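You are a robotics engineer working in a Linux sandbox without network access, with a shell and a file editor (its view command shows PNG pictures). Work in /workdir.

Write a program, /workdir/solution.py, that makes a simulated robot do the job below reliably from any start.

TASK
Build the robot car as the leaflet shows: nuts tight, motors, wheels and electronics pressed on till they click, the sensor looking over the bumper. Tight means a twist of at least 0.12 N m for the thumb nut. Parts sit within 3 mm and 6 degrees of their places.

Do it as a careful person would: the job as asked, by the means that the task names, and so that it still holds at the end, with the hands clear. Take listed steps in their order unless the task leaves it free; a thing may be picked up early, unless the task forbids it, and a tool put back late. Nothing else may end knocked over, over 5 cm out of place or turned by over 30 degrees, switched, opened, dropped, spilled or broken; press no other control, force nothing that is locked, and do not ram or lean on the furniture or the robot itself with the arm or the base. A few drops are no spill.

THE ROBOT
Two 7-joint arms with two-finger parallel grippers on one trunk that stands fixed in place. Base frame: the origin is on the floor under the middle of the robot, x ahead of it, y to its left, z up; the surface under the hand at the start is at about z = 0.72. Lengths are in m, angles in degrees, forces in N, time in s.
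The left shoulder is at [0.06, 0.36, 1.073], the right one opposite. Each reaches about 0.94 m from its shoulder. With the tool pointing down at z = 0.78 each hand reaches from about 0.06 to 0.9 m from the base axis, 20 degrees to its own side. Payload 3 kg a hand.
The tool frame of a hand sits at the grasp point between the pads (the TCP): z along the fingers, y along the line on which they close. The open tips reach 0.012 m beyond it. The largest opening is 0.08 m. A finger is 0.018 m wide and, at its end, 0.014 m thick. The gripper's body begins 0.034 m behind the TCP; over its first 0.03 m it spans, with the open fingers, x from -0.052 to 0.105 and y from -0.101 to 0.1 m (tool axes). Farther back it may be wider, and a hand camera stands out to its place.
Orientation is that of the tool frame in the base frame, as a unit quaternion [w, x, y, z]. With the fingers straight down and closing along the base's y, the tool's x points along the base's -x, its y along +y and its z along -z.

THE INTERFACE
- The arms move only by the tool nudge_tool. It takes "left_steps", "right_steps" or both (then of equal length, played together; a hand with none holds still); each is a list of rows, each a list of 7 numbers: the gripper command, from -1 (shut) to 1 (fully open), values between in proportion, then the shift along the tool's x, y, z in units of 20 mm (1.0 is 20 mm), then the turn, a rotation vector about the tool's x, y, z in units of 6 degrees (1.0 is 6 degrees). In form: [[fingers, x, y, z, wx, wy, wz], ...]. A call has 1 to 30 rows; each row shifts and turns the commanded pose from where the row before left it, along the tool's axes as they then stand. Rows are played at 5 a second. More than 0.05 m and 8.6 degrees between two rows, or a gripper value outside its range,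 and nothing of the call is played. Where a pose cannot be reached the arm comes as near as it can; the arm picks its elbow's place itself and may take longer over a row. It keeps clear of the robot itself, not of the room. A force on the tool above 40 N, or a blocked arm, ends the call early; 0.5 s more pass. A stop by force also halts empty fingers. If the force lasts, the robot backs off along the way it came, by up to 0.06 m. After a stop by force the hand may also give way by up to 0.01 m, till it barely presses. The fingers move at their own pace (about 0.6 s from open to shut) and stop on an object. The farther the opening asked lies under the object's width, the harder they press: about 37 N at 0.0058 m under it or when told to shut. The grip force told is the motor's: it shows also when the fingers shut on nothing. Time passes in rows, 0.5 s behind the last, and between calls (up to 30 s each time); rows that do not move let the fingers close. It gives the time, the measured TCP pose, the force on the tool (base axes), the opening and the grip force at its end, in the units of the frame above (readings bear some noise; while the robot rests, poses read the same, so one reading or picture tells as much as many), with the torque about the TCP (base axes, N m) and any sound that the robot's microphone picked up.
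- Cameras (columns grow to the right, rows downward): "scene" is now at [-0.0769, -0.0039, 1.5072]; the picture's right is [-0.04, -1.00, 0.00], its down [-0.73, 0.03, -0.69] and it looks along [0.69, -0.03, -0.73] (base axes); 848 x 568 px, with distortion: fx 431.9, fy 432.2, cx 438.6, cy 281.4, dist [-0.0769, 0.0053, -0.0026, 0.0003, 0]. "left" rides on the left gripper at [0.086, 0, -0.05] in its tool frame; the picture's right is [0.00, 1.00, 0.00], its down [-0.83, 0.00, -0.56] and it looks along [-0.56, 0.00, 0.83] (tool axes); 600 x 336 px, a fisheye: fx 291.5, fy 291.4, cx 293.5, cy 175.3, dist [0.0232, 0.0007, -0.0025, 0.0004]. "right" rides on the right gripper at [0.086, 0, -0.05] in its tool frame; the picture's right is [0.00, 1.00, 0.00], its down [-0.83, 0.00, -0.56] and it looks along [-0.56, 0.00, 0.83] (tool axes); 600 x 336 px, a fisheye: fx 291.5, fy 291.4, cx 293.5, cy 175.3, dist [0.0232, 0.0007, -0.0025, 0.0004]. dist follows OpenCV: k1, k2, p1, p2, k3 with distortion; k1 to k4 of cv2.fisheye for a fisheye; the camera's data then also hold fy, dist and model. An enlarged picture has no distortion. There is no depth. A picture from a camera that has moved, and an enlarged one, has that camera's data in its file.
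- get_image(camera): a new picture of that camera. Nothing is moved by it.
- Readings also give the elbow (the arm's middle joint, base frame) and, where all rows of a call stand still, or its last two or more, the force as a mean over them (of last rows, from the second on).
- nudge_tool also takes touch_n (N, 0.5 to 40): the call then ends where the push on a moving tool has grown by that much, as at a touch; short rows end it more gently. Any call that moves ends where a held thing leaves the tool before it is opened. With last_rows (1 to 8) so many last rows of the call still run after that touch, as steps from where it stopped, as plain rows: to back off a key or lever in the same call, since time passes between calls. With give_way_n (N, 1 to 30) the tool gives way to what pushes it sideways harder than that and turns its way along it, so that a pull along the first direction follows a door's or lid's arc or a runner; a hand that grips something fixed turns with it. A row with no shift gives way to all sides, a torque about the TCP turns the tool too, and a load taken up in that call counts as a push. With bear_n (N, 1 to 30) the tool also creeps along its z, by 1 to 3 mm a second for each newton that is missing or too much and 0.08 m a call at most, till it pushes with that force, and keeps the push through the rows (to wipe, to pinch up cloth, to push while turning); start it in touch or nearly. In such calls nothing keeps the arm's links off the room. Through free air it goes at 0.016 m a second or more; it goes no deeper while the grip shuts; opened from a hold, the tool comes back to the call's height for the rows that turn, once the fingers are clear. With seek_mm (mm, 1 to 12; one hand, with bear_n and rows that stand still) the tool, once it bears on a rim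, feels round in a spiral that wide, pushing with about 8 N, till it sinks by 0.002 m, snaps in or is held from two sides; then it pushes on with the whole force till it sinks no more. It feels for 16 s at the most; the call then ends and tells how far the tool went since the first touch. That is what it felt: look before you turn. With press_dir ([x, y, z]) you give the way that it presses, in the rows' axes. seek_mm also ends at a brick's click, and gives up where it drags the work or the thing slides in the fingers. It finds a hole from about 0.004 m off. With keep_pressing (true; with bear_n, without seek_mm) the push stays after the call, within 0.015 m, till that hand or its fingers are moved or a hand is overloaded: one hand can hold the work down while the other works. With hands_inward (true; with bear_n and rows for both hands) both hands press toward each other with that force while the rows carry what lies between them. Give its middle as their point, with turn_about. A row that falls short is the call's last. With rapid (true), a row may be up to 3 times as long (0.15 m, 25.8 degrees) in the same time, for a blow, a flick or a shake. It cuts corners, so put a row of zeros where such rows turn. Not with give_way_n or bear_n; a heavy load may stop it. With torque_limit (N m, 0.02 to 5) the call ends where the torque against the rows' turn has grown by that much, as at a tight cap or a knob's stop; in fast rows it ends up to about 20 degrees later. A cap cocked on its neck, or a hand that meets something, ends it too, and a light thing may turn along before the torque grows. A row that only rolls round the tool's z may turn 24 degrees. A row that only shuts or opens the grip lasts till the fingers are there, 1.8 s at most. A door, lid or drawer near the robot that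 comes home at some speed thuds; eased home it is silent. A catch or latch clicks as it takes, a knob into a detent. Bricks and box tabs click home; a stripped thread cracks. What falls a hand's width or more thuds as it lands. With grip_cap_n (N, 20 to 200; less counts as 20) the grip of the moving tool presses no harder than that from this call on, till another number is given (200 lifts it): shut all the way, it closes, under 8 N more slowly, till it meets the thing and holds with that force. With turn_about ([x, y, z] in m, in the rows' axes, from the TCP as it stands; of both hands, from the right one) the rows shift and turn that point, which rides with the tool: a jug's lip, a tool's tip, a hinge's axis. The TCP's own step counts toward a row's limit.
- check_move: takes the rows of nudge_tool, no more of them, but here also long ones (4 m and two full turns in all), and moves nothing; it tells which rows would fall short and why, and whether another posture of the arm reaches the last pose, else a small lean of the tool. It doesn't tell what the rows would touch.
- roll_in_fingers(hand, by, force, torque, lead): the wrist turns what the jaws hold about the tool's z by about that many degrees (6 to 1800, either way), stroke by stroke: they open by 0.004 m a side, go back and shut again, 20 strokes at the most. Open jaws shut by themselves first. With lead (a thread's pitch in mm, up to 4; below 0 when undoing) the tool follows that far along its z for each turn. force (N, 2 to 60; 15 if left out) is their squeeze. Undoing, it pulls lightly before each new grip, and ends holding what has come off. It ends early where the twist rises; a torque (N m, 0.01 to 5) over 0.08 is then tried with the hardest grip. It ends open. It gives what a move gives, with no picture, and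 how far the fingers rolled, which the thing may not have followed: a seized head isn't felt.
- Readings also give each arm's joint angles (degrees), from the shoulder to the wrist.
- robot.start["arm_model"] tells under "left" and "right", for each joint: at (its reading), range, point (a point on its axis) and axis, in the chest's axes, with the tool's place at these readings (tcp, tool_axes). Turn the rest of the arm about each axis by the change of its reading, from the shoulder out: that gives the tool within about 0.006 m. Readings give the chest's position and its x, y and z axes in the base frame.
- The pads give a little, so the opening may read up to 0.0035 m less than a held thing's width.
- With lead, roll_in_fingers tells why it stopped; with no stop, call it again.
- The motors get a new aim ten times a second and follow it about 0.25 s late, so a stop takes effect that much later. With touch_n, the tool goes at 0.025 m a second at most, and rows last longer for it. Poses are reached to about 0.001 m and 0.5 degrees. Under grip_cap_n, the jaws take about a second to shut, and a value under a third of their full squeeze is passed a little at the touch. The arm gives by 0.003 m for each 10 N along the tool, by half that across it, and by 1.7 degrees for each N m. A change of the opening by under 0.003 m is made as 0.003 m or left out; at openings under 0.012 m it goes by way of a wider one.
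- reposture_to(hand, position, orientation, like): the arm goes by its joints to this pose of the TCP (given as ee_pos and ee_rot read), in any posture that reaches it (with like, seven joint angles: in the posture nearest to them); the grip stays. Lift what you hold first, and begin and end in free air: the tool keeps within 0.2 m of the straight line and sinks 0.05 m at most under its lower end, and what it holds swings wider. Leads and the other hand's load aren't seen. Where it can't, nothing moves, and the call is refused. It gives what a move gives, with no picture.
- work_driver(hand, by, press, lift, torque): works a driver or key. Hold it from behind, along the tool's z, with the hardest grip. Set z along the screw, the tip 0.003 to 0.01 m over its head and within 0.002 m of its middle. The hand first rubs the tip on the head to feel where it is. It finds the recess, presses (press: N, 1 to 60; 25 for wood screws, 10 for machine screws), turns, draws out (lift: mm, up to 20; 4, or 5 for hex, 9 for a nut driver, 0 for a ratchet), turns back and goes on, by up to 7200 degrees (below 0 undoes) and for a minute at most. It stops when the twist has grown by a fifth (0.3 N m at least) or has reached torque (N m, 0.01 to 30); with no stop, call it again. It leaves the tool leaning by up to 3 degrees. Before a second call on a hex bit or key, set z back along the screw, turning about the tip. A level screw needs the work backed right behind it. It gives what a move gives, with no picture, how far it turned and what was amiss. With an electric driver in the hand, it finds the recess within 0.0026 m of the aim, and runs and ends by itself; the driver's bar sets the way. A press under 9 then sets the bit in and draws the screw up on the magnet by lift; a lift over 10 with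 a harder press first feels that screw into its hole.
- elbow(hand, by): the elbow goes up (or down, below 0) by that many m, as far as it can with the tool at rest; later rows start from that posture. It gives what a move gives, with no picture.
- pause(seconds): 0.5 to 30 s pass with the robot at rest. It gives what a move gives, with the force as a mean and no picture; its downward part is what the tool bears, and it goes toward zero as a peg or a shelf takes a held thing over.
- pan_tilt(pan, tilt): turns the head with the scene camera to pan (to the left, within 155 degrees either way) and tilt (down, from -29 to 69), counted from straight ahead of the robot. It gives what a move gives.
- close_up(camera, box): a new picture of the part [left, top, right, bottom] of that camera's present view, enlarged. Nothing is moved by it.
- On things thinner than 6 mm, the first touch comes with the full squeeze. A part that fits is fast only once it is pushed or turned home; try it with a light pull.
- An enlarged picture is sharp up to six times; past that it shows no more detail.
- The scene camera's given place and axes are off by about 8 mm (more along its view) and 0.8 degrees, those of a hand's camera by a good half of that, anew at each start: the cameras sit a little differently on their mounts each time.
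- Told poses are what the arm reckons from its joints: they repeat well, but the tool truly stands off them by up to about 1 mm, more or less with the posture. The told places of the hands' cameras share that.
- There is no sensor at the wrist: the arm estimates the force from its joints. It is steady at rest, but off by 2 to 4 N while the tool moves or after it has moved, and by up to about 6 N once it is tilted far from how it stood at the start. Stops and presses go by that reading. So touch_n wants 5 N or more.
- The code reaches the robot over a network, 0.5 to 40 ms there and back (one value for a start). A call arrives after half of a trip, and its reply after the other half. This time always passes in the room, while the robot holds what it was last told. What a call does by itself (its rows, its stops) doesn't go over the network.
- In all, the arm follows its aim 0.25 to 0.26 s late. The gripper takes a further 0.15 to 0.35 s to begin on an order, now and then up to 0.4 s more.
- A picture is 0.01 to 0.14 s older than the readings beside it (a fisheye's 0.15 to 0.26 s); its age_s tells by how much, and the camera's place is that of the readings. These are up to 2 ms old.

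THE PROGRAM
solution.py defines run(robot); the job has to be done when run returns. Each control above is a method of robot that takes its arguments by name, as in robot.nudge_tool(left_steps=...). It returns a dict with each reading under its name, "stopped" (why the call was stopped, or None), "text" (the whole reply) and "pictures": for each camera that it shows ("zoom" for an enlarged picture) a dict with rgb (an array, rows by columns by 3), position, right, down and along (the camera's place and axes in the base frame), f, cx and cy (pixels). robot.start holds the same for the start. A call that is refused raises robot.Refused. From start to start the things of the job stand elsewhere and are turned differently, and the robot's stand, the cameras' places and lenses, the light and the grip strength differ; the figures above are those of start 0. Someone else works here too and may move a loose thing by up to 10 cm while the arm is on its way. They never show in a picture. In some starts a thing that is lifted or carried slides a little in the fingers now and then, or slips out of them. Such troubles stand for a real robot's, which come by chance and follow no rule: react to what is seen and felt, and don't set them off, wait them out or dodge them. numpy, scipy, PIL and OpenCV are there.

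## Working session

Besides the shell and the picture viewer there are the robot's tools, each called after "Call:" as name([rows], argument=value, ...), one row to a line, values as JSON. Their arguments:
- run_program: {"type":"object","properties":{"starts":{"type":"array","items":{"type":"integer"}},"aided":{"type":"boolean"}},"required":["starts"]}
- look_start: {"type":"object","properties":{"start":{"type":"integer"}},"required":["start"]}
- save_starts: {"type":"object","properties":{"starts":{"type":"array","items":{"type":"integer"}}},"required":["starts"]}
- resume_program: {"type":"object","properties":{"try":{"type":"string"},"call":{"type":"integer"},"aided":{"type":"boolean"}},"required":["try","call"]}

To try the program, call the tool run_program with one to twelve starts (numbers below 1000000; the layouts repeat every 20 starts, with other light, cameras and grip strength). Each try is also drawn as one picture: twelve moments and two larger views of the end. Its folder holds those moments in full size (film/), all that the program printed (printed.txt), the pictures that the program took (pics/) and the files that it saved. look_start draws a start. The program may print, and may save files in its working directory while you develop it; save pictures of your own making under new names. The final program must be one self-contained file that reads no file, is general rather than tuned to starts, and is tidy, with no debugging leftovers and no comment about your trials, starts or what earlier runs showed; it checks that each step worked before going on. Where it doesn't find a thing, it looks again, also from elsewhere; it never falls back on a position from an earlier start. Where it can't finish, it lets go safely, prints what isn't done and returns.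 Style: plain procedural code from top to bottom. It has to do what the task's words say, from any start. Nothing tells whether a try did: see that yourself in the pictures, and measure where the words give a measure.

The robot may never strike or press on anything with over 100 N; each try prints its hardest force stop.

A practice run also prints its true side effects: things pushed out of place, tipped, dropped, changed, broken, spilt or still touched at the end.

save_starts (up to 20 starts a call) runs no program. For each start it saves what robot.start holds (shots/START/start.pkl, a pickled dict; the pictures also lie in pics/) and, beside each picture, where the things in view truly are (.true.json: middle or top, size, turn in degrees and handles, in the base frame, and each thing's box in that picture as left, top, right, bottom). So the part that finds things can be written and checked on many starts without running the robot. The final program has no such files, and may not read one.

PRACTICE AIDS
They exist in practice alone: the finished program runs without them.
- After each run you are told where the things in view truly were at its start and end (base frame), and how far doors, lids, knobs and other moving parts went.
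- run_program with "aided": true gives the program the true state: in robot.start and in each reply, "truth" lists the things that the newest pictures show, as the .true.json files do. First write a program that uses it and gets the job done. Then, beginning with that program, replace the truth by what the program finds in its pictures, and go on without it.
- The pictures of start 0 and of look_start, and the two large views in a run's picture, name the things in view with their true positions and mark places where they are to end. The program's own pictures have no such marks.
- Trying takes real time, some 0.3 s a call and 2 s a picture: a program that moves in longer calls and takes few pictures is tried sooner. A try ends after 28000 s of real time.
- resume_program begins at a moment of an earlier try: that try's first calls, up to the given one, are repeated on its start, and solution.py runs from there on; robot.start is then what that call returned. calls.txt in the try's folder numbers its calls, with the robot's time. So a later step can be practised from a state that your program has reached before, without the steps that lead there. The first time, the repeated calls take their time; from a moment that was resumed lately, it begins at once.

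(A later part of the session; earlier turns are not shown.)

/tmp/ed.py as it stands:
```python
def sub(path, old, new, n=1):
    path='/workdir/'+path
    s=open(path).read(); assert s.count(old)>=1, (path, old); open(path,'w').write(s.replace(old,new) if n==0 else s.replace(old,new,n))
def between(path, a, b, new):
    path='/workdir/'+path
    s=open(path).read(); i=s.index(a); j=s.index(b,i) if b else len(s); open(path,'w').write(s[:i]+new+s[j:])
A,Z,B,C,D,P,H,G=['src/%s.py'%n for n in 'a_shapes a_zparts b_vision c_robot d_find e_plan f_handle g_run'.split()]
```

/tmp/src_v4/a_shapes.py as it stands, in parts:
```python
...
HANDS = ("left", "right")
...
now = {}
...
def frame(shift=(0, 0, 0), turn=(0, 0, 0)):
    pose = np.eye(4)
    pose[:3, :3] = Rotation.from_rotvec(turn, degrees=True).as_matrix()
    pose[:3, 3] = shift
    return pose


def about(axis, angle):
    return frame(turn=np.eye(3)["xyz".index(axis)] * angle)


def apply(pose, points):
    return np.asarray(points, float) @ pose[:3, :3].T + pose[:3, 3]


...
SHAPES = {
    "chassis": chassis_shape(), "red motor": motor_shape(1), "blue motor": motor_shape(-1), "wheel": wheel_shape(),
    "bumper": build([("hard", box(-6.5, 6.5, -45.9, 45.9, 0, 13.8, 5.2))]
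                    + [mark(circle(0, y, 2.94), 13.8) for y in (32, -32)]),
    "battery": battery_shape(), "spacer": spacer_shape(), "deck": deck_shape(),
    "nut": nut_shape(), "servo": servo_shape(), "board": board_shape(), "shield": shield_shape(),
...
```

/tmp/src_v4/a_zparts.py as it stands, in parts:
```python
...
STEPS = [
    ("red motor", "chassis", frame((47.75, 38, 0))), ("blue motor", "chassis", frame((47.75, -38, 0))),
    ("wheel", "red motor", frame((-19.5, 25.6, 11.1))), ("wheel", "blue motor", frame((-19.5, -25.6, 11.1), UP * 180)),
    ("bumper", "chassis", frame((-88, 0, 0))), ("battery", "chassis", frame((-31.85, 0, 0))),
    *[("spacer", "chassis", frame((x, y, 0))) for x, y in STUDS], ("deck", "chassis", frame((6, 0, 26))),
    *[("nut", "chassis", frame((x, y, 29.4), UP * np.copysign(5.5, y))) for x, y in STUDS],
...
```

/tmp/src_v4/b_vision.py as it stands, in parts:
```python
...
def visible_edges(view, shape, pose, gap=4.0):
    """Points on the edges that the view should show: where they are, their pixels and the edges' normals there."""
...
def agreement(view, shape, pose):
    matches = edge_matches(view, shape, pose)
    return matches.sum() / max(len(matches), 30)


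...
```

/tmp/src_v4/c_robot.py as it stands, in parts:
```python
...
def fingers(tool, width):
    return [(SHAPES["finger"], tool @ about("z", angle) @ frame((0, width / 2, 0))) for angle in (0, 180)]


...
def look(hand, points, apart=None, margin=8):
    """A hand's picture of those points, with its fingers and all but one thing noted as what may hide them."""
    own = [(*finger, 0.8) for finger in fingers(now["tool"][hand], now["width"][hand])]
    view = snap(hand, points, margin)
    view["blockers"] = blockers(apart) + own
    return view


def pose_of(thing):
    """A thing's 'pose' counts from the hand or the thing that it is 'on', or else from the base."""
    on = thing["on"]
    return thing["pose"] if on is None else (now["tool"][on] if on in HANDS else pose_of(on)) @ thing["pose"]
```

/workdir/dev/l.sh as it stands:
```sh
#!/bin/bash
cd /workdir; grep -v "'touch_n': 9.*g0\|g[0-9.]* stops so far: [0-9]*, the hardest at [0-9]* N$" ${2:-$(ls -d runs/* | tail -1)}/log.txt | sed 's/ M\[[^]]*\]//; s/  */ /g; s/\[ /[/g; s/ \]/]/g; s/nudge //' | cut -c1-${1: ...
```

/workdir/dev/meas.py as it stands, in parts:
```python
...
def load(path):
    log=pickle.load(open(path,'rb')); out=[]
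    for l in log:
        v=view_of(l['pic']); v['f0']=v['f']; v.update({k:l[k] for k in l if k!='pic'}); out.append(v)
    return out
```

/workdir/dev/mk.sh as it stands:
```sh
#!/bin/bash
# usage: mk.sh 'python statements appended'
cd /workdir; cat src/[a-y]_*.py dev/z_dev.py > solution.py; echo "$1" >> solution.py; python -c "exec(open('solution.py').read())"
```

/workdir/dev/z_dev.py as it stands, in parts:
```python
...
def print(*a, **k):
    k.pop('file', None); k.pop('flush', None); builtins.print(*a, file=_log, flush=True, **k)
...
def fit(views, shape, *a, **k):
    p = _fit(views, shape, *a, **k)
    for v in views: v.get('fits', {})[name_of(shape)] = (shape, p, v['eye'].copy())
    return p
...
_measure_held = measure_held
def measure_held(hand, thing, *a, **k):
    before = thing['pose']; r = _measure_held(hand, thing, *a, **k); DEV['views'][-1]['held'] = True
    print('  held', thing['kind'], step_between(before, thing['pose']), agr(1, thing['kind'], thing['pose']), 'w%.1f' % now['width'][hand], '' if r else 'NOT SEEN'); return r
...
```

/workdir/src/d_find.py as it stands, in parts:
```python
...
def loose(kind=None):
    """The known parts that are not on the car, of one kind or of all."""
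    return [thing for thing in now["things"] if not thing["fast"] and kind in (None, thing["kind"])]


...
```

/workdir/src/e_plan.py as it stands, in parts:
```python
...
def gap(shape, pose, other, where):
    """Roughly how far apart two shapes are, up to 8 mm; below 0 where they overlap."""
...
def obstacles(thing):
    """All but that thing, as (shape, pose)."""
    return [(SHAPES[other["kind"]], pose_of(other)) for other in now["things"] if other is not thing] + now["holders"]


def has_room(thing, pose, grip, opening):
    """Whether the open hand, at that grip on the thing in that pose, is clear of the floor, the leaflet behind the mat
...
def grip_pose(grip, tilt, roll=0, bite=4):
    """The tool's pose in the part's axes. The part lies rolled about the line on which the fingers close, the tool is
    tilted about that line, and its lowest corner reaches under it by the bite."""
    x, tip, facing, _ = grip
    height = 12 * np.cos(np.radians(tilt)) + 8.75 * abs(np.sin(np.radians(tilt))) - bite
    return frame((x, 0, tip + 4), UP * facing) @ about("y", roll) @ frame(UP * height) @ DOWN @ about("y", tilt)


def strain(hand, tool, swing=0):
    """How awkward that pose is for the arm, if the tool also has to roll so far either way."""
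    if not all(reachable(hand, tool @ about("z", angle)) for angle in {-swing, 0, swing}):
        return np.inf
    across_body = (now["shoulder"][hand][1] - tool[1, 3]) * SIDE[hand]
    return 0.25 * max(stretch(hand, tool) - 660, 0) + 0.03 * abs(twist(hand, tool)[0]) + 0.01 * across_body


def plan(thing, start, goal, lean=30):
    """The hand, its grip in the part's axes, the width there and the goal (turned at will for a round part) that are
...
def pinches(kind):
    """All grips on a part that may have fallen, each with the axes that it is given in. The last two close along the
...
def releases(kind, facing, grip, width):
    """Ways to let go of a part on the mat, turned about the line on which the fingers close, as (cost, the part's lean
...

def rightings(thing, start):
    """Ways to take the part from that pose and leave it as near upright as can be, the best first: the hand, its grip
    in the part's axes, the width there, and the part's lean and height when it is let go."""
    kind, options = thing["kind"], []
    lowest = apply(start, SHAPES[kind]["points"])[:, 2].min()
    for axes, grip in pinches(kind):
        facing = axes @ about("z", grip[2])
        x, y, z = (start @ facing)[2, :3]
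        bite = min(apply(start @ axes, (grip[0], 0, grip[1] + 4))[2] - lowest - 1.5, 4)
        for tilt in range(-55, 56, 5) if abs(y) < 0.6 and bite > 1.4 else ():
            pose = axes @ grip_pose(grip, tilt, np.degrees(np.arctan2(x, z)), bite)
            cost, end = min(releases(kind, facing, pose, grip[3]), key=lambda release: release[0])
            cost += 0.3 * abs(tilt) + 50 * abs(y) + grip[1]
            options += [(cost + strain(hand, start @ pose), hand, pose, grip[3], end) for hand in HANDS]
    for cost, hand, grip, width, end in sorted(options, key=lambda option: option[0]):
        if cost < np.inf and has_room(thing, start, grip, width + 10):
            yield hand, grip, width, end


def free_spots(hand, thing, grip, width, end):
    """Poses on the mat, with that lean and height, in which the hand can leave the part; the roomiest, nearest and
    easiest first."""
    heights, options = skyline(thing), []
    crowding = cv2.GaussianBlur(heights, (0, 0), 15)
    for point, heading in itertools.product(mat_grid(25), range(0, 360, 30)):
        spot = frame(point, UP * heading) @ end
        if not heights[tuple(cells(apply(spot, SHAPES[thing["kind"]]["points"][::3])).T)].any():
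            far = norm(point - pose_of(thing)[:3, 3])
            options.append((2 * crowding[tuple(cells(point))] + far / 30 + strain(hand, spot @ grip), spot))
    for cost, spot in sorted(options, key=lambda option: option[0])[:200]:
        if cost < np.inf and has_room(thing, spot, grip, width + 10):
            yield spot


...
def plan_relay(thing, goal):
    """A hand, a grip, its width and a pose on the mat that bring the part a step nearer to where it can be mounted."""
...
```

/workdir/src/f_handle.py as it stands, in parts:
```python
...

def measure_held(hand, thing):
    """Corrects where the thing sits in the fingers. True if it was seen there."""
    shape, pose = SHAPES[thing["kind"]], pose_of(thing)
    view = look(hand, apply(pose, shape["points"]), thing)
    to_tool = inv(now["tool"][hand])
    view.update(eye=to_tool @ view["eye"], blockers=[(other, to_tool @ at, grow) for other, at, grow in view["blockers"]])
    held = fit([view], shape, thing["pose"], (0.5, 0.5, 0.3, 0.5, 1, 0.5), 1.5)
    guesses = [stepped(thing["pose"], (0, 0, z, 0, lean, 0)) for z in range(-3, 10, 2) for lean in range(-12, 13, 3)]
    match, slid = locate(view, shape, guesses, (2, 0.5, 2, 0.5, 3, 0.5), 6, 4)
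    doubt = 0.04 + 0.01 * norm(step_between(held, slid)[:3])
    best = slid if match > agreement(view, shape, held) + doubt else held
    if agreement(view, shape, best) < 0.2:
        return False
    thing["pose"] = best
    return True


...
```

View /tmp/s.png

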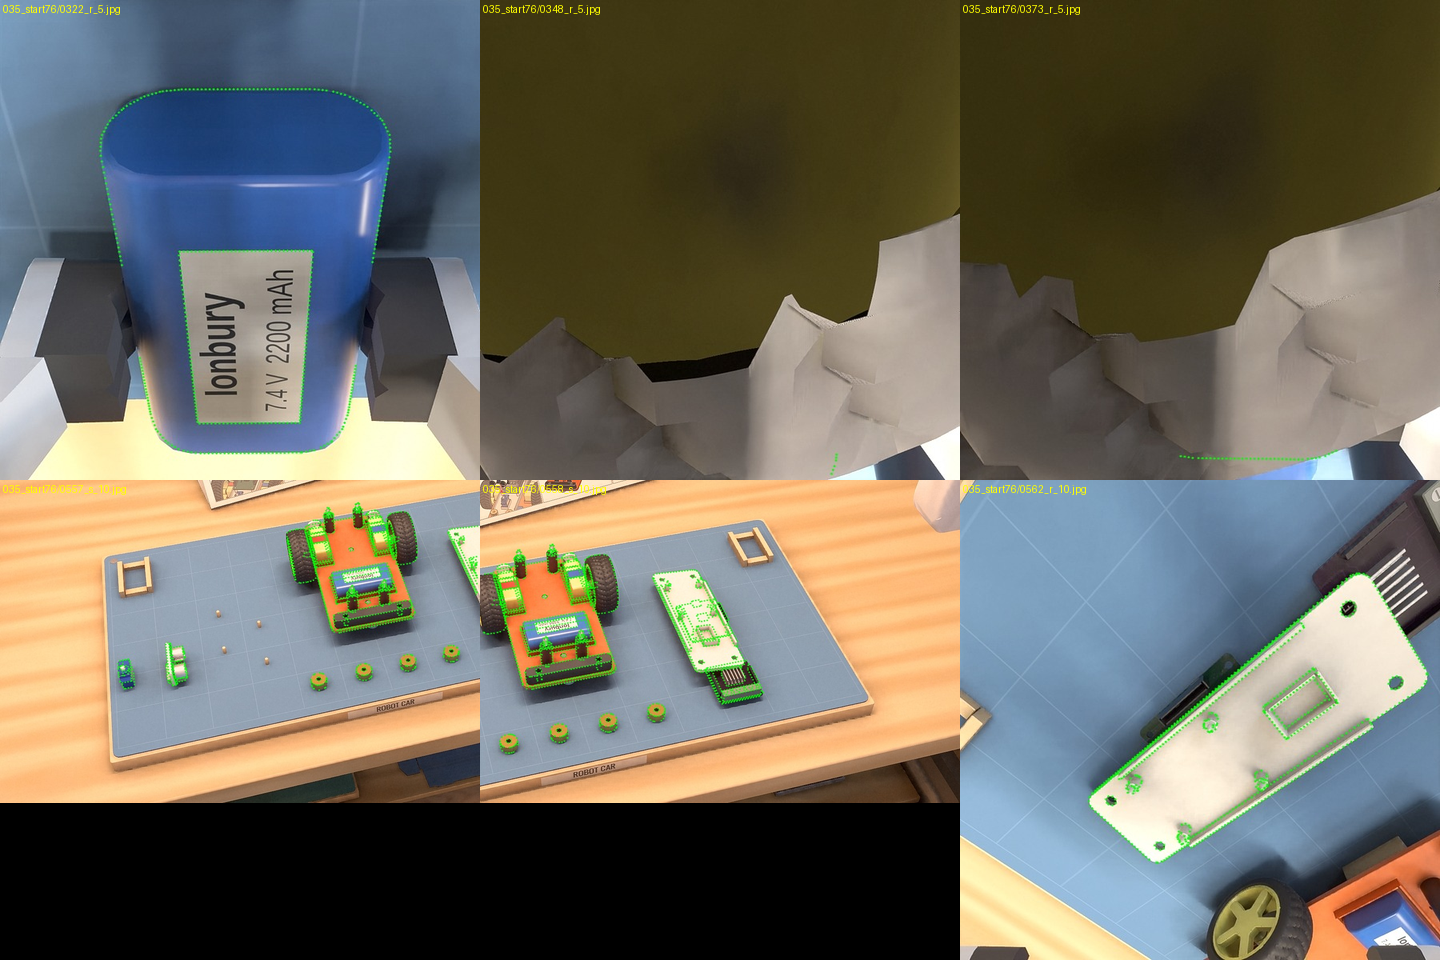

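```bash
cd /workdir; cat > /tmp/t.py <<'E'
import glob,pickle
exec(''.join(open(f).read() for f in sorted(glob.glob('/workdir/src/[a-y]_*.py'))))
np.set_printoptions(precision=1,suppress=True,linewidth=200)
now.update(pickle.load(open('/workdir/runs/035_start76/state_5.pkl','rb'))['now'])
car=now['things'][0]['pose']; b=loose('battery')[0]; b['pose']=car@frame((23,128,-28))
r=plan(b,b['pose'],car@STEPS[5][2]); print(r[0],r[1],r[2])
tool=b['pose']@r[1]; print(inv(car)@tool)
for s,p in obstacles(b): 
    g=gap(SHAPES['palm'],tool,s,p)
    if g<8: print([k for k in SHAPES if SHAPES[k] is s], g, (inv(car)@p)[:3,3])
print(apply(inv(car)@tool,(86,0,-50)), now['lens']['right'][:3,3])
for t in now['things']:
    if t['kind']=='wheel': print((inv(car)@pose_of(t))[:3,3])
E
python /tmp/t.py
```

```text
right [[-0.  -1.  -0.   0. ]
 [-1.   0.  -0.2  0. ]
 [ 0.2  0.  -1.  20.3]
 [ 0.   0.   0.   1. ]] 37.4
[[ -0.   -1.   -0.   23. ]
 [ -1.    0.   -0.2 128. ]
 [  0.2   0.   -1.   -7.7]
 [  0.    0.    0.    1. ]]
['wheel'] 4.219871861173601 [28.2 63.6 11.1]
[23.  52.  56.5] [ 85.7   0.1 -50.7]
[28.2 63.6 11.1]
[ 28.2 -63.6  11.1]
```

```bash
cd /workdir; python - <<'E'
exec(open('/tmp/ed.py').read())
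between(P,'def rightings(thing, start):','def free_spots','''def pinch_options(kind, start, aside, deepest):
    """All ways to take the part from that pose and leave it as near upright as can be, as (cost, the hand, its grip in
    the part's axes, the width there, the part's lean and height when it is let go). The pads stand aside from the usual
    place by that share of the way to the part's end."""
    points = SHAPES[kind]["points"]
    lowest = apply(start, points)[:, 2].min()
    for axes, grip in pinches(kind):
        facing = axes @ about("z", grip[2])
        x, y, z = (start @ facing)[2, :3]
        turn = np.degrees(np.arctan2(x, z))
        way = (facing @ about("y", turn))[:3, 0] * aside
        shifted = frame(way * np.ptp(points @ way) / 2 / (abs(aside) or 1)) @ axes
        bite = min(apply(start @ shifted, (grip[0], 0, grip[1] + 4))[2] - lowest - 1.5, deepest)
        for tilt in range(-55, 56, 5) if abs(y) < 0.6 and bite > 0.9 else ():
            pose = shifted @ grip_pose(grip, tilt, turn, bite)
            cost, end = min(releases(kind, facing, pose, grip[3]), key=lambda release: release[0])
            cost += 0.3 * abs(tilt) + 50 * abs(y) + grip[1]
            yield from ((cost + strain(hand, start @ pose), hand, pose, grip[3], end) for hand in HANDS)


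def rightings(thing, start):
    """Those of the options for which there is room: the best and usual grips first, then shallow and lopsided ones."""
    for aside, deepest in itertools.product((0, 0.55, -0.55), (4, 1)):
        options = sorted(pinch_options(thing["kind"], start, aside, deepest), key=lambda option: option[0])
        for cost, hand, grip, width, end in options:
            if cost < np.inf and has_room(thing, start, grip, width + 10):
                yield hand, grip, width, end


''')
sub(P,'''        way = (facing @ about("y", turn))[:3, 0] * aside
        shifted = frame(way * np.ptp(points @ way) / 2 / (abs(aside) or 1)) @ axes
''','''        way = (facing @ about("y", turn))[:3, 0]
        shifted = frame(way * aside * np.ptp(points @ way) / 2) @ axes
''')
between(H,'def measure_held','''    held = fit(''','''def measure_held(hand, thing):
    """Corrects where the thing sits in the fingers. False if it should show there and does not."""
    shape, pose = SHAPES[thing["kind"]], pose_of(thing)
    view = look(hand, apply(pose, shape["points"]), thing)
    if len(visible_edges(view, shape, pose)[0]) < 0.3 * len(visible_edges(dict(view, blockers=[]), shape, pose)[0]):
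        return True
    to_tool = inv(now["tool"][hand])
    view["eye"] = to_tool @ view["eye"]
    view["blockers"] = [(other, to_tool @ where, grow) for other, where, grow in view["blockers"]]
''')
sub(H,'''best = slid if match > agreement(view, shape, held) + doubt else held''','''best = slid if match > max(agreement(view, shape, held) + doubt, 0.3) else held''')
E
cat > /tmp/t.py <<'E'
import glob,pickle,time
exec(''.join(open(f).read() for f in sorted(glob.glob('/workdir/src/[a-y]_*.py'))))
np.set_printoptions(precision=1,suppress=True,linewidth=200)
now.update(pickle.load(open('/workdir/runs/035_start76/state_10.pkl','rb'))['now'])
car=now['things'][0]['pose']; b=loose('deck')[0]; R=frame(turn=(5.2,2.3,0)); b['pose']=car@frame((-34,-159,-1.5))@R@frame(-SHAPES['deck']['middle']); print(b['pose'][2,:3])
t0=time.time(); r=plan(b,b['pose'],car@STEPS[10][2]); print(r, time.time()-t0)
r=plan_relay(b,car@STEPS[10][2]); print(r[0],r[1],r[2],inv(car)@r[3], time.time()-t0)
E
python /tmp/t.py; grep -h "held" runs/027_*/log.txt | awk '{k=$2; for(i=1;i<=NF;i++) if($i ~ /^\[0\.[0-9]*\]$/){v=substr($i,2,length($i)-2)+0; if(!(k in m)||v<m[k])m[k]=v}} END{for(k in m)print k,m[k]}'
```

```text
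[-0.   0.1  1. ]
None 0.41918039321899414
right [[-1.   0.   0.  -0.4]
 [ 0.   1.   0.   0. ]
 [-0.   0.  -1.  16.2]
 [ 0.   0.   0.   1. ]] 56 [[   1.    -0.     0.   -69.6]
 [   0.     1.     0.  -240.4]
 [   0.     0.     1.   -28. ]
 [   0.     0.     0.     1. ]] 0.9089891910552979
battery 0.7
spacer 0.38
servo 0.4
board 0.35
nut 0.32
wheel 0.62
red 0.64
bumper 0.57
shield 0.4
sensor 0.34
deck 0.57
blue 0.58
```

```bash
cd /workdir; sed -n 550,558p runs/035_start76/calls.txt; dev/mk.sh 'RESUME="/workdir/runs/035_start76/state_10.pkl"; FIRST=10; KEEP=False; VERBOSE=0
SLIPS={11:0.7, 13:0.9, 15:0.6, 16:0.5, 17:0.6, 18:0.7}
_restore=restore
def restore(robot,path):
    _restore(robot,path); forget(loose("deck")); DEV["calls"]=555
'
```

```text
550 1309.4 s nudge_tool
551 1309.4 s close_up
552 1317.0 s nudge_tool
553 1318.9 s nudge_tool
554 1321.8 s nudge_tool
555 1326.2 s reposture_to
556 1326.3 s close_up
557 1328.5 s close_up
558 1328.5 s close_up
```

Call:
resume_program(try="035_start76", call=555, aided=true)

```text
start 76: the program ran to its end; ended at 1642 s after 60 calls; force stops 0; side effects: none; picture: runs/036_start76/film.png
truly, at the start (base frame, m): battery pack middle [0.672, 0.095, 0.749], turned -90.0 degrees; bumper bar middle [0.527, 0.065, 0.747], turned -90.0 degrees; upper deck middle [0.595, -0.428, 0.749], turned -90.0 degrees; deck spacer middle [0.672, 0.015, 0.753], turned -90.0 degrees; deck spacer middle [0.642, -0.03, 0.753], turned -90.0 degrees; deck spacer middle [0.612, 0.015, 0.753], turned -90.0 degrees; deck spacer middle [0.582, -0.03, 0.753], turned -90.0 degrees; red banded motor middle [0.762, 0.025, 0.751], turned -90.0 degrees; car wheel middle [0.761, 0.108, 0.773], turned 180.0 degrees; blue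 banded motor middle [0.762, -0.345, 0.751], turned -90.0 degrees; car wheel middle [0.761, -0.428, 0.773], turned 0.0 degrees; thumb nut middle [0.535, -0.082, 0.745], turned -90.0 degrees; thumb nut middle [0.535, -0.134, 0.745], turned -90.0 degrees; thumb nut middle [0.535, -0.186, 0.745], turned -90.0 degrees; thumb nut middle [0.535, -0.238, 0.745], turned -90.0 degrees; control board middle [0.652, -0.33, 0.752], turned -90.0 degrees
truly, at the end (base frame, m): battery pack middle [0.578, -0.154, 0.778], turned -33.0 degrees; bumper bar middle [0.609, -0.107, 0.779], turned 147.0 degrees; upper deck middle [0.644, -0.291, 0.758], turned -93.0 degrees; deck spacer middle [0.679, 0.037, 0.746], turned -15.0 degrees; deck spacer middle [0.534, -0.256, 0.776], turned 163.0 degrees; deck spacer middle [0.612, 0.015, 0.753], turned -90.0 degrees; deck spacer middle [0.582, -0.03, 0.753], turned -88.0 degrees; red banded motor middle [0.567, -0.241, 0.777], turned 147.0 degrees; car wheel middle [0.599, -0.239, 0.78], turned 101.0 degrees; blue banded motor middle [0.503, -0.199, 0.773], turned 147.0 degrees; car wheel middle [0.492, -0.168, 0.773], turned 55.0 degrees; thumb nut middle [0.535, -0.082, 0.745], turned -90.0 degrees; thumb nut middle [0.529, -0.136, 0.749], turned -61.0 degrees; thumb nut middle [0.535, -0.186, 0.745], turned -90.0 degrees; thumb nut middle [0.535, -0.238, 0.745], turned -90.0 degrees; control board middle [0.651, -0.317, 0.756], turned -91.0 degrees
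EXCEPTION at step 10 the deck could not be mounted
```

View /workdir/runs/036_start76/film.png

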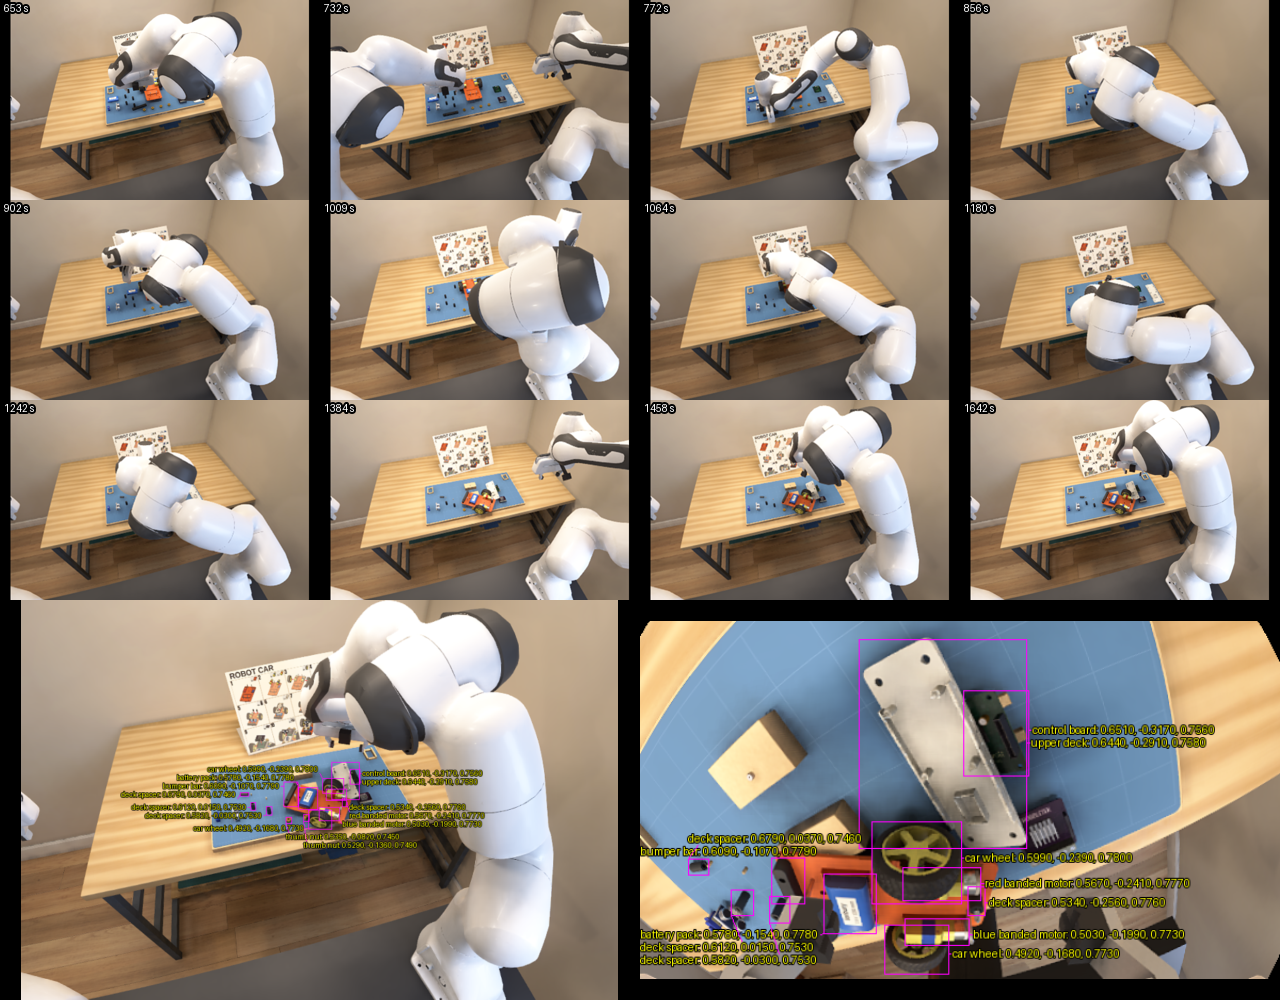

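```bash
cd /workdir; dev/l.sh 200 | head -12; head -3 runs/035_start76/calls.txt; wc -l runs/035_start76/calls.txt runs/036_start76/calls.txt;  diff <(cut -d' ' -f1,2,4 runs/035_start76/calls.txt | head -555) <(cut -d' ' -f1,2,4 runs/036_start76/calls.txt | head -555) | head -8; diff <(head -250 runs/035_start76/calls.txt) <(head -250 runs/030_start76/calls.txt) | head
```

```text
== state 10 at call 555 t=0
 parts shield [-127 -170 0]; servo [-83 284 1]; nut [-146 77 1]; sensor [-87 231 90]; board [-28 -169 0]; nut [-145 25 1]; nut [-145 -27 1]; nut [-145 -79 1]
 lying deck at [-36. -132. -11.] up [-0. -0.3 0.95] lean 17 [0.52, 0.51, 0.59] [('upper deck', [-0.0, 1.0, 1.0], 21)] 38s
deck: no hand can bring the deck to its place
 parts shield [-127 -170 0]; servo [-83 284 1]; nut [-146 77 1]; sensor [-87 231 90]; board [-28 -169 0]; nut [-145 25 1]; nut [-145 -27 1]; nut [-145 -79 1]
 lying deck at [-37. -132. -11.] up [0. -0.3 0.95] lean 18 [0.49, 0.54, 0.53] [('upper deck', [0.0, 1.0, 1.0], 21)] 36s
deck: no hand can bring the deck to its place
 parts shield [-127 -170 0]; servo [-83 284 1]; nut [-146 77 1]; sensor [-87 231 90]; board [-28 -169 0]; nut [-145 25 1]; nut [-145 -27 1]; nut [-145 -79 1]
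 lying deck at [-37. -132. -11.] up [-0. -0.31 0.95] lean 18 [0.49, 0.45, 0.55] [('upper deck', [0.0, 1.0, 1.0], 21)] 37s
deck: no hand can bring the deck to its place
 parts shield [-127 -170 0]; servo [-83 284 1]; nut [-146 77 1]; sensor [-87 231 90]; board [-28 -169 0]; nut [-145 25 1]; nut [-145 -27 1]; nut [-145 -79 1]
 lying deck at [-37. -132. -11.] up [-0. -0.3 0.95] lean 18 [0.51, 0.48, 0.57] [('upper deck', [0.0, 1.0, 1.0], 21)] 80s
1 3.0 s nudge_tool
2 5.7 s nudge_tool
3 5.7 s get_image
  606 runs/035_start76/calls.txt
  615 runs/036_start76/calls.txt
 1221 total
286,555c286,555
< 286 756.4 reposture_to
< 287 760.1 nudge_tool
< 288 760.1 close_up
< 289 762.7 nudge_tool
< 290 762.7 close_up
< 291 766.6 nudge_tool
< 292 766.6 close_up
```

```bash
cd /workdir; sed -n 284,287p runs/035_start76/calls.txt; sed -n 284,287p runs/036_start76/calls.txt; rm -rf runs/036_start76/pics runs/031_*/pics; dev/mk.sh 'KEEP=False; VERBOSE=0
_survey=survey
def survey():
    _survey(); SLIPS.update({11:0.7, 13:0.9, 15:0.6, 16:0.5, 17:0.6, 18:0.7} if now["things"][0]["pose"][0,3]<600 else {0:0.7, 2:0.8, 3:0.5, 4:0.8, 10:0.7, 12:0.4, 15:0.85, 17:0.9, 18:0.4})
'
```

```text
284 740.3 s close_up
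285 752.4 s nudge_tool
286 756.4 s reposture_to
287 760.1 s nudge_tool
284 740.3 s close_up
285 752.4 s nudge_tool
286 756.2 s reposture_to
287 760.0 s nudge_tool
```

Call:
run_program(starts=[77,73], aided=true)

```text
start 77: the program ran to its end; ended at 1539 s after 664 calls; force stops 0; side effects: rv bumper is still touched; picture: runs/037_start77/film.png
truly, at the start (base frame, m): battery pack middle [0.522, 0.195, 0.749], turned -90.0 degrees; bumper bar middle [0.377, 0.165, 0.747], turned -90.0 degrees; upper deck middle [0.445, -0.328, 0.749], turned -90.0 degrees; deck spacer middle [0.522, 0.115, 0.753], turned -90.0 degrees; deck spacer middle [0.492, 0.07, 0.753], turned -90.0 degrees; deck spacer middle [0.462, 0.115, 0.753], turned -90.0 degrees; deck spacer middle [0.432, 0.07, 0.753], turned -90.0 degrees; red banded motor middle [0.612, 0.125, 0.751], turned -90.0 degrees; car wheel middle [0.611, 0.208, 0.773], turned -180.0 degrees; blue banded motor middle [0.612, -0.245, 0.751], turned -90.0 degrees; car wheel middle [0.611, -0.328, 0.773], turned 0.0 degrees; thumb nut middle [0.385, 0.018, 0.745], turned -90.0 degrees; thumb nut middle [0.385, -0.034, 0.745], turned -90.0 degrees; thumb nut middle [0.385, -0.086, 0.745], turned -90.0 degrees; thumb nut middle [0.385, -0.138, 0.745], turned -90.0 degrees; control board middle [0.502, -0.23, 0.752], turned -90.0 degrees
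truly, at the end (base frame, m): battery pack middle [0.498, -0.061, 0.78], turned -90.0 degrees; bumper bar middle [0.443, -0.061, 0.773], turned -90.0 degrees; upper deck middle [0.534, -0.061, 0.808], turned -90.0 degrees; deck spacer middle [0.608, -0.08, 0.791], turned -107.0 degrees; deck spacer middle [0.608, -0.041, 0.791], turned -91.0 degrees; deck spacer middle [0.464, -0.079, 0.781], turned -180.0 degrees; deck spacer middle [0.465, -0.042, 0.781], turned -16.0 degrees; red banded motor middle [0.578, -0.022, 0.787], turned -90.0 degrees; car wheel middle [0.558, 0.004, 0.786], turned 180.0 degrees; blue banded motor middle [0.578, -0.098, 0.787], turned -90.0 degrees; car wheel middle [0.558, -0.125, 0.786], turned 0.0 degrees; thumb nut middle [0.42, -0.042, 0.745], turned -44.0 degrees; thumb nut middle [0.606, -0.042, 0.813], turned 94.0 degrees; thumb nut middle [0.606, -0.08, 0.813], turned 180.0 degrees; thumb nut middle [0.385, -0.138, 0.745], turned -90.0 degrees; control board middle [0.502, -0.23, 0.752], turned -90.0 degrees
EXCEPTION at step 13 the nut could not be mounted

start 73: the program ran to its end; ended at 769 s after 269 calls; force stops 0; side effects: none; picture: runs/037_start73/film.png
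truly, at the start (base frame, m): battery pack middle [0.672, 0.245, 0.749], turned -90.0 degrees; bumper bar middle [0.527, 0.215, 0.747], turned -90.0 degrees; upper deck middle [0.595, -0.278, 0.749], turned -90.0 degrees; deck spacer middle [0.672, 0.165, 0.753], turned -90.0 degrees; deck spacer middle [0.642, 0.12, 0.753], turned -90.0 degrees; deck spacer middle [0.612, 0.165, 0.753], turned -90.0 degrees; deck spacer middle [0.582, 0.12, 0.753], turned -90.0 degrees; red banded motor middle [0.762, 0.175, 0.751], turned -90.0 degrees; car wheel middle [0.761, 0.258, 0.773], turned 180.0 degrees; blue banded motor middle [0.762, -0.195, 0.751], turned -90.0 degrees; car wheel middle [0.761, -0.278, 0.773], turned 0.0 degrees; thumb nut middle [0.535, 0.068, 0.745], turned -90.0 degrees; thumb nut middle [0.535, 0.016, 0.745], turned -90.0 degrees; thumb nut middle [0.535, -0.036, 0.745], turned -90.0 degrees; thumb nut middle [0.535, -0.088, 0.745], turned -90.0 degrees; control board middle [0.652, -0.18, 0.752], turned -90.0 degrees
truly, at the end (base frame, m): battery pack middle [0.672, 0.245, 0.749], turned -90.0 degrees; bumper bar middle [0.527, 0.215, 0.747], turned -90.0 degrees; upper deck middle [0.595, -0.278, 0.749], turned -90.0 degrees; deck spacer middle [0.672, 0.165, 0.753], turned -90.0 degrees; deck spacer middle [0.642, 0.12, 0.753], turned -90.0 degrees; deck spacer middle [0.612, 0.165, 0.753], turned -90.0 degrees; deck spacer middle [0.582, 0.12, 0.753], turned -90.0 degrees; red banded motor middle [0.726, -0.096, 0.785], turned -106.0 degrees; car wheel middle [0.762, 0.101, 0.773], turned -150.0 degrees; blue banded motor middle [0.706, -0.165, 0.759], turned -106.0 degrees; car wheel middle [0.761, -0.278, 0.773], turned 0.0 degrees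; thumb nut middle [0.535, 0.068, 0.745], turned -90.0 degrees; thumb nut middle [0.535, 0.016, 0.745], turned -90.0 degrees; thumb nut middle [0.535, -0.036, 0.745], turned -90.0 degrees; thumb nut middle [0.535, -0.088, 0.745], turned -90.0 degrees; control board middle [0.647, -0.185, 0.752], turned -102.0 degrees
EXCEPTION at step 2 the wheel could not be mounted
```

```bash
cd /workdir; dev/l.sh 170 runs/037_start73 | cut -c1-170 | sed -n '5,80p'
```

```text
 right mount [-1.86 -2.27 -1.29 0.15 0.04 0.06] 
 scene mount [-1.36 -6.22 -2.6 -0.88 0.09 0.12]
 parts deck [-86 -268 0]; wheel [80 -268 -179]; wheel [80 268 -1]; battery [-9 254 1]; board [-29 -170 0]; shield [-129 -170 0]; bumper [-154 225 0]; red motor [81 185 0]
== state 0 at call 41 t=91.1
 measure chassis [0.66 0.67 0.37 -0.04 0.04 0.06] [0.72, 0.65]
 measure red motor [-0.11 0.24 1.95 -0.13 -0.11 -0.07] [0.69, 0.75]
 held red motor [-0.17 -0.05 1.14 -0.14 1.22 0.03] [0.64] w60.6 
 took red motor left facing -90 tilt 5 at [0. 0. 20.] stretch 651
 FORCED SLIP
red motor: the red motor slipped out of the fingers
 parts deck [-86 -268 0]; wheel [80 -268 -179]; wheel [80 268 -1]; battery [-9 254 1]; board [-29 -170 0]; shield [-129 -170 0]; bumper [-154 225 0]; blue motor [81 -185 
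 lying red motor at [49. 66. -17.] up [0. 0. 1.] lean 0 [0.62, 0.7, 0.63] [('red banded motor', [-1.0, -6.0, -0.0], 0)] 19s
 relay red motor left lean 0>0 tool 0>0 w 61.2 to [80. 160. -28.]
 measure red motor [0.07 0.04 1.06 0.02 -0.43 -0.02] [0.73, 0.7]
 held red motor [0. 0. 0. -0. -0. -0.] [0.0] w60.6 
 took red motor left facing 90 tilt 0 at [0. 9. 19.] stretch 654
 held red motor [0.42 0.31 0.43 -0.53 1.2 0.13] [0.72] w60.6 
 measure chassis [0.36 -5.36 0.53 0.57 0. -2.75] [0.6, 0.44]
 measure red motor [-0.68 -0.39 0.44 0.16 -0.21 0.63] [0.77, 0.75]
 held red motor [0.02 0.02 -0.08 -0.09 -0.05 0.29] [0.71] w18.0 
 took red motor left facing -0 tilt 0 at [0. 0. 19.] stretch 652
 held red motor [0.09 -0.1 0.03 0.16 -0. -0.07] [0.71] w18.0 
 #100 {'bear_n': 30} [3.02 -1.5 0.39 -1.23 -0.38 -0.55] F[-6.7 5.4 29.3] w18.3 g34.7 heard: snap
 measure red motor [0.41 -0.82 3.77 -0.04 0.31 -0.01] [0.73, 0.72]
== state 1 at call 107 t=270.6
 measure chassis [-0.25 -1.13 4.07 -0.08 0.08 -0.6] [0.78, 0.77]
 measure blue motor [-0.43 0.4 0.54 -0.09 0.01 0.02] [0.72, 0.77]
 held blue motor [-0.16 0.39 -0.01 -0.31 0.57 0.16] [0.7] w60.6 
 took blue motor right facing 90 tilt 5 at [0. 0. 20.] stretch 645
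 held blue motor [0.16 -0. 0.03 -0.11 0.53 -0.01] [0.62] w60.6 
 #127 {'bear_n': 16} [1.32 1.27 -4.55 1.01 0.1 0.04] F[-4.6 -3.4 14.5] w60.6 g34.6 heard: snap
 measure blue motor [1.32 -1.1 -0.06 0.47 0.11 0.99] [0.72, 0.64]
blue motor: the blue motor looks to be 4.5 mm and 1.1 degrees off its seat
== state 2 at call 134 t=324.3
 measure red motor [1.54 -1.03 7.7 0.32 0.18 0.44] [0.63, 0.45]
 measure wheel [-0.06 0.14 0.48 0.24 0.02 1.32] [0.81, 0.73]
 held wheel [0.2 0. 0.31 -0.04 0.12 0.12] [0.64] w64.4 
 took wheel left facing -90 tilt 0 at [0. 0. 5.] stretch 626
 FORCED SLIP
wheel: the wheel slipped out of the fingers
 parts deck [-86 -268 0]; wheel [80 -268 -179]; battery [-9 254 1]; board [-29 -170 0]; shield [-129 -170 0]; bumper [-154 225 0]; servo [-81 285 0]; sensor [-86 231 90];
 lying wheel at [36. 89. 5.] up [0. 0. 1.] lean 0 [0.81, 0.76, 0.68] [('car wheel', [0.0, 0.0, -0.0], 90)] 13s
 measure red motor [1.73 -1.45 6.88 0.3 -0.12 0.87] [0.57, 0.46]
 measure wheel [0.08 -0.33 0.06 0.48 -0.02 -0.11] [0.8, 0.72]
 held wheel [0.08 0.02 -0.11 -0.03 -0.03 -0.02] [0.75] w64.4 
 took wheel left facing -90 tilt 0 at [0. 0. 5.] stretch 633
 held wheel [-0.19 0.05 -0.18 -0. -0.13 -0.04] [0.66] w64.4 
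 held wheel [0. 0. 0. 0. 0. 0.] [0.03] w64.7 NOT SEEN
wheel: the wheel has shifted in the fingers
 held wheel [0. 0. 0. 0. 0. 0.] [0.04] w64.7 NOT SEEN
 parts deck [-86 -268 0]; wheel [80 -268 -179]; battery [-9 254 1]; shield [-129 -170 0]; bumper [-154 225 0]; servo [-81 285 0]; sensor [-86 231 90]; spacer [-99 130 0];
 lying wheel NONE at [63. -270. -8.] [('car wheel', [17.0, 2.0, 13.0], 90)] 29s
 lying wheel at [76. 167. -15.] up [0. -1. 0.] lean 90 [0.76, 0.89, 0.82] [('car wheel', [-0.0, -0.0, -0.0], 180)] 26s
 relay wheel left lean 90>0 tool 55>35 w 66 to [80. 110. 5.]
 measure wheel [0.06 -0.85 0.03 0.2 0.01 0.44] [0.87, 0.84]
 held wheel [-0.37 0.24 -0.11 -0.11 -0.4 -0.13] [0.79] w64.7 
 took wheel left facing 90 tilt 78 at [-3. -10. -1.] stretch 663
 held wheel [-0.02 -0.28 0.09 -0.13 -0.39 -0.15] [0.66] w64.7 
 lying wheel at [81. 111. 5.] up [0. 0. 1.] lean 0 [0.8, 0.78, 0.76] [('car wheel', [-0.0, 0.0, -0.0], 90)] 11s
 measure FAILED red motor [0.09]
wheel: the red motor is not where it was
 parts deck [-86 -268 0]; wheel [80 -268 -179]; battery [-9 254 1]; shield [-129 -170 0]; bumper [-154 225 0]; servo [-81 285 0]; sensor [-86 231 90]; spacer [-99 130 0];
 lying wheel at [81. 111. 5.] up [0. 0. 1.] lean 0 [0.81, 0.79, 0.79] [('car wheel', [0.0, 0.0, -0.0], 90)] 12s
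 measure FAILED red motor [0.08]
wheel: the red motor is not where it was
 parts deck [-86 -268 0]; wheel [80 -268 -179]; battery [-9 254 1]; shield [-129 -170 0]; bumper [-154 225 0]; servo [-81 285 0]; sensor [-86 231 90]; spacer [-99 130 0];
 lying wheel at [81. 111. 5.] up [0. 0. 1.] lean 0 [0.81, 0.8, 0.8] [('car wheel', [-0.0, 0.0, -0.0], 90)] 12s
 measure FAILED red motor [0.08]
wheel: the red motor is not where it was
 parts deck [-86 -268 0]; wheel [80 -268 -179]; battery [-9 254 1]; shield [-129 -170 0]; bumper [-154 225 0]; servo [-81 285 0]; sensor [-86 231 90]; spacer [-99 130 0];
 lying wheel at [81. 111. 5.] up [0. 0. 1.] lean 0 [0.81, 0.78, 0.77] [('car wheel', [0.0, -0.0, -0.0], 90)] 9s
 measure FAILED red motor [0.07]
wheel: the red motor is not where it was
Traceback (most recent call last):
 File "solution.py", line 1765, in run
 checkpoint(k); DEV['step'] = k; do_step(*STEPS[k])
```

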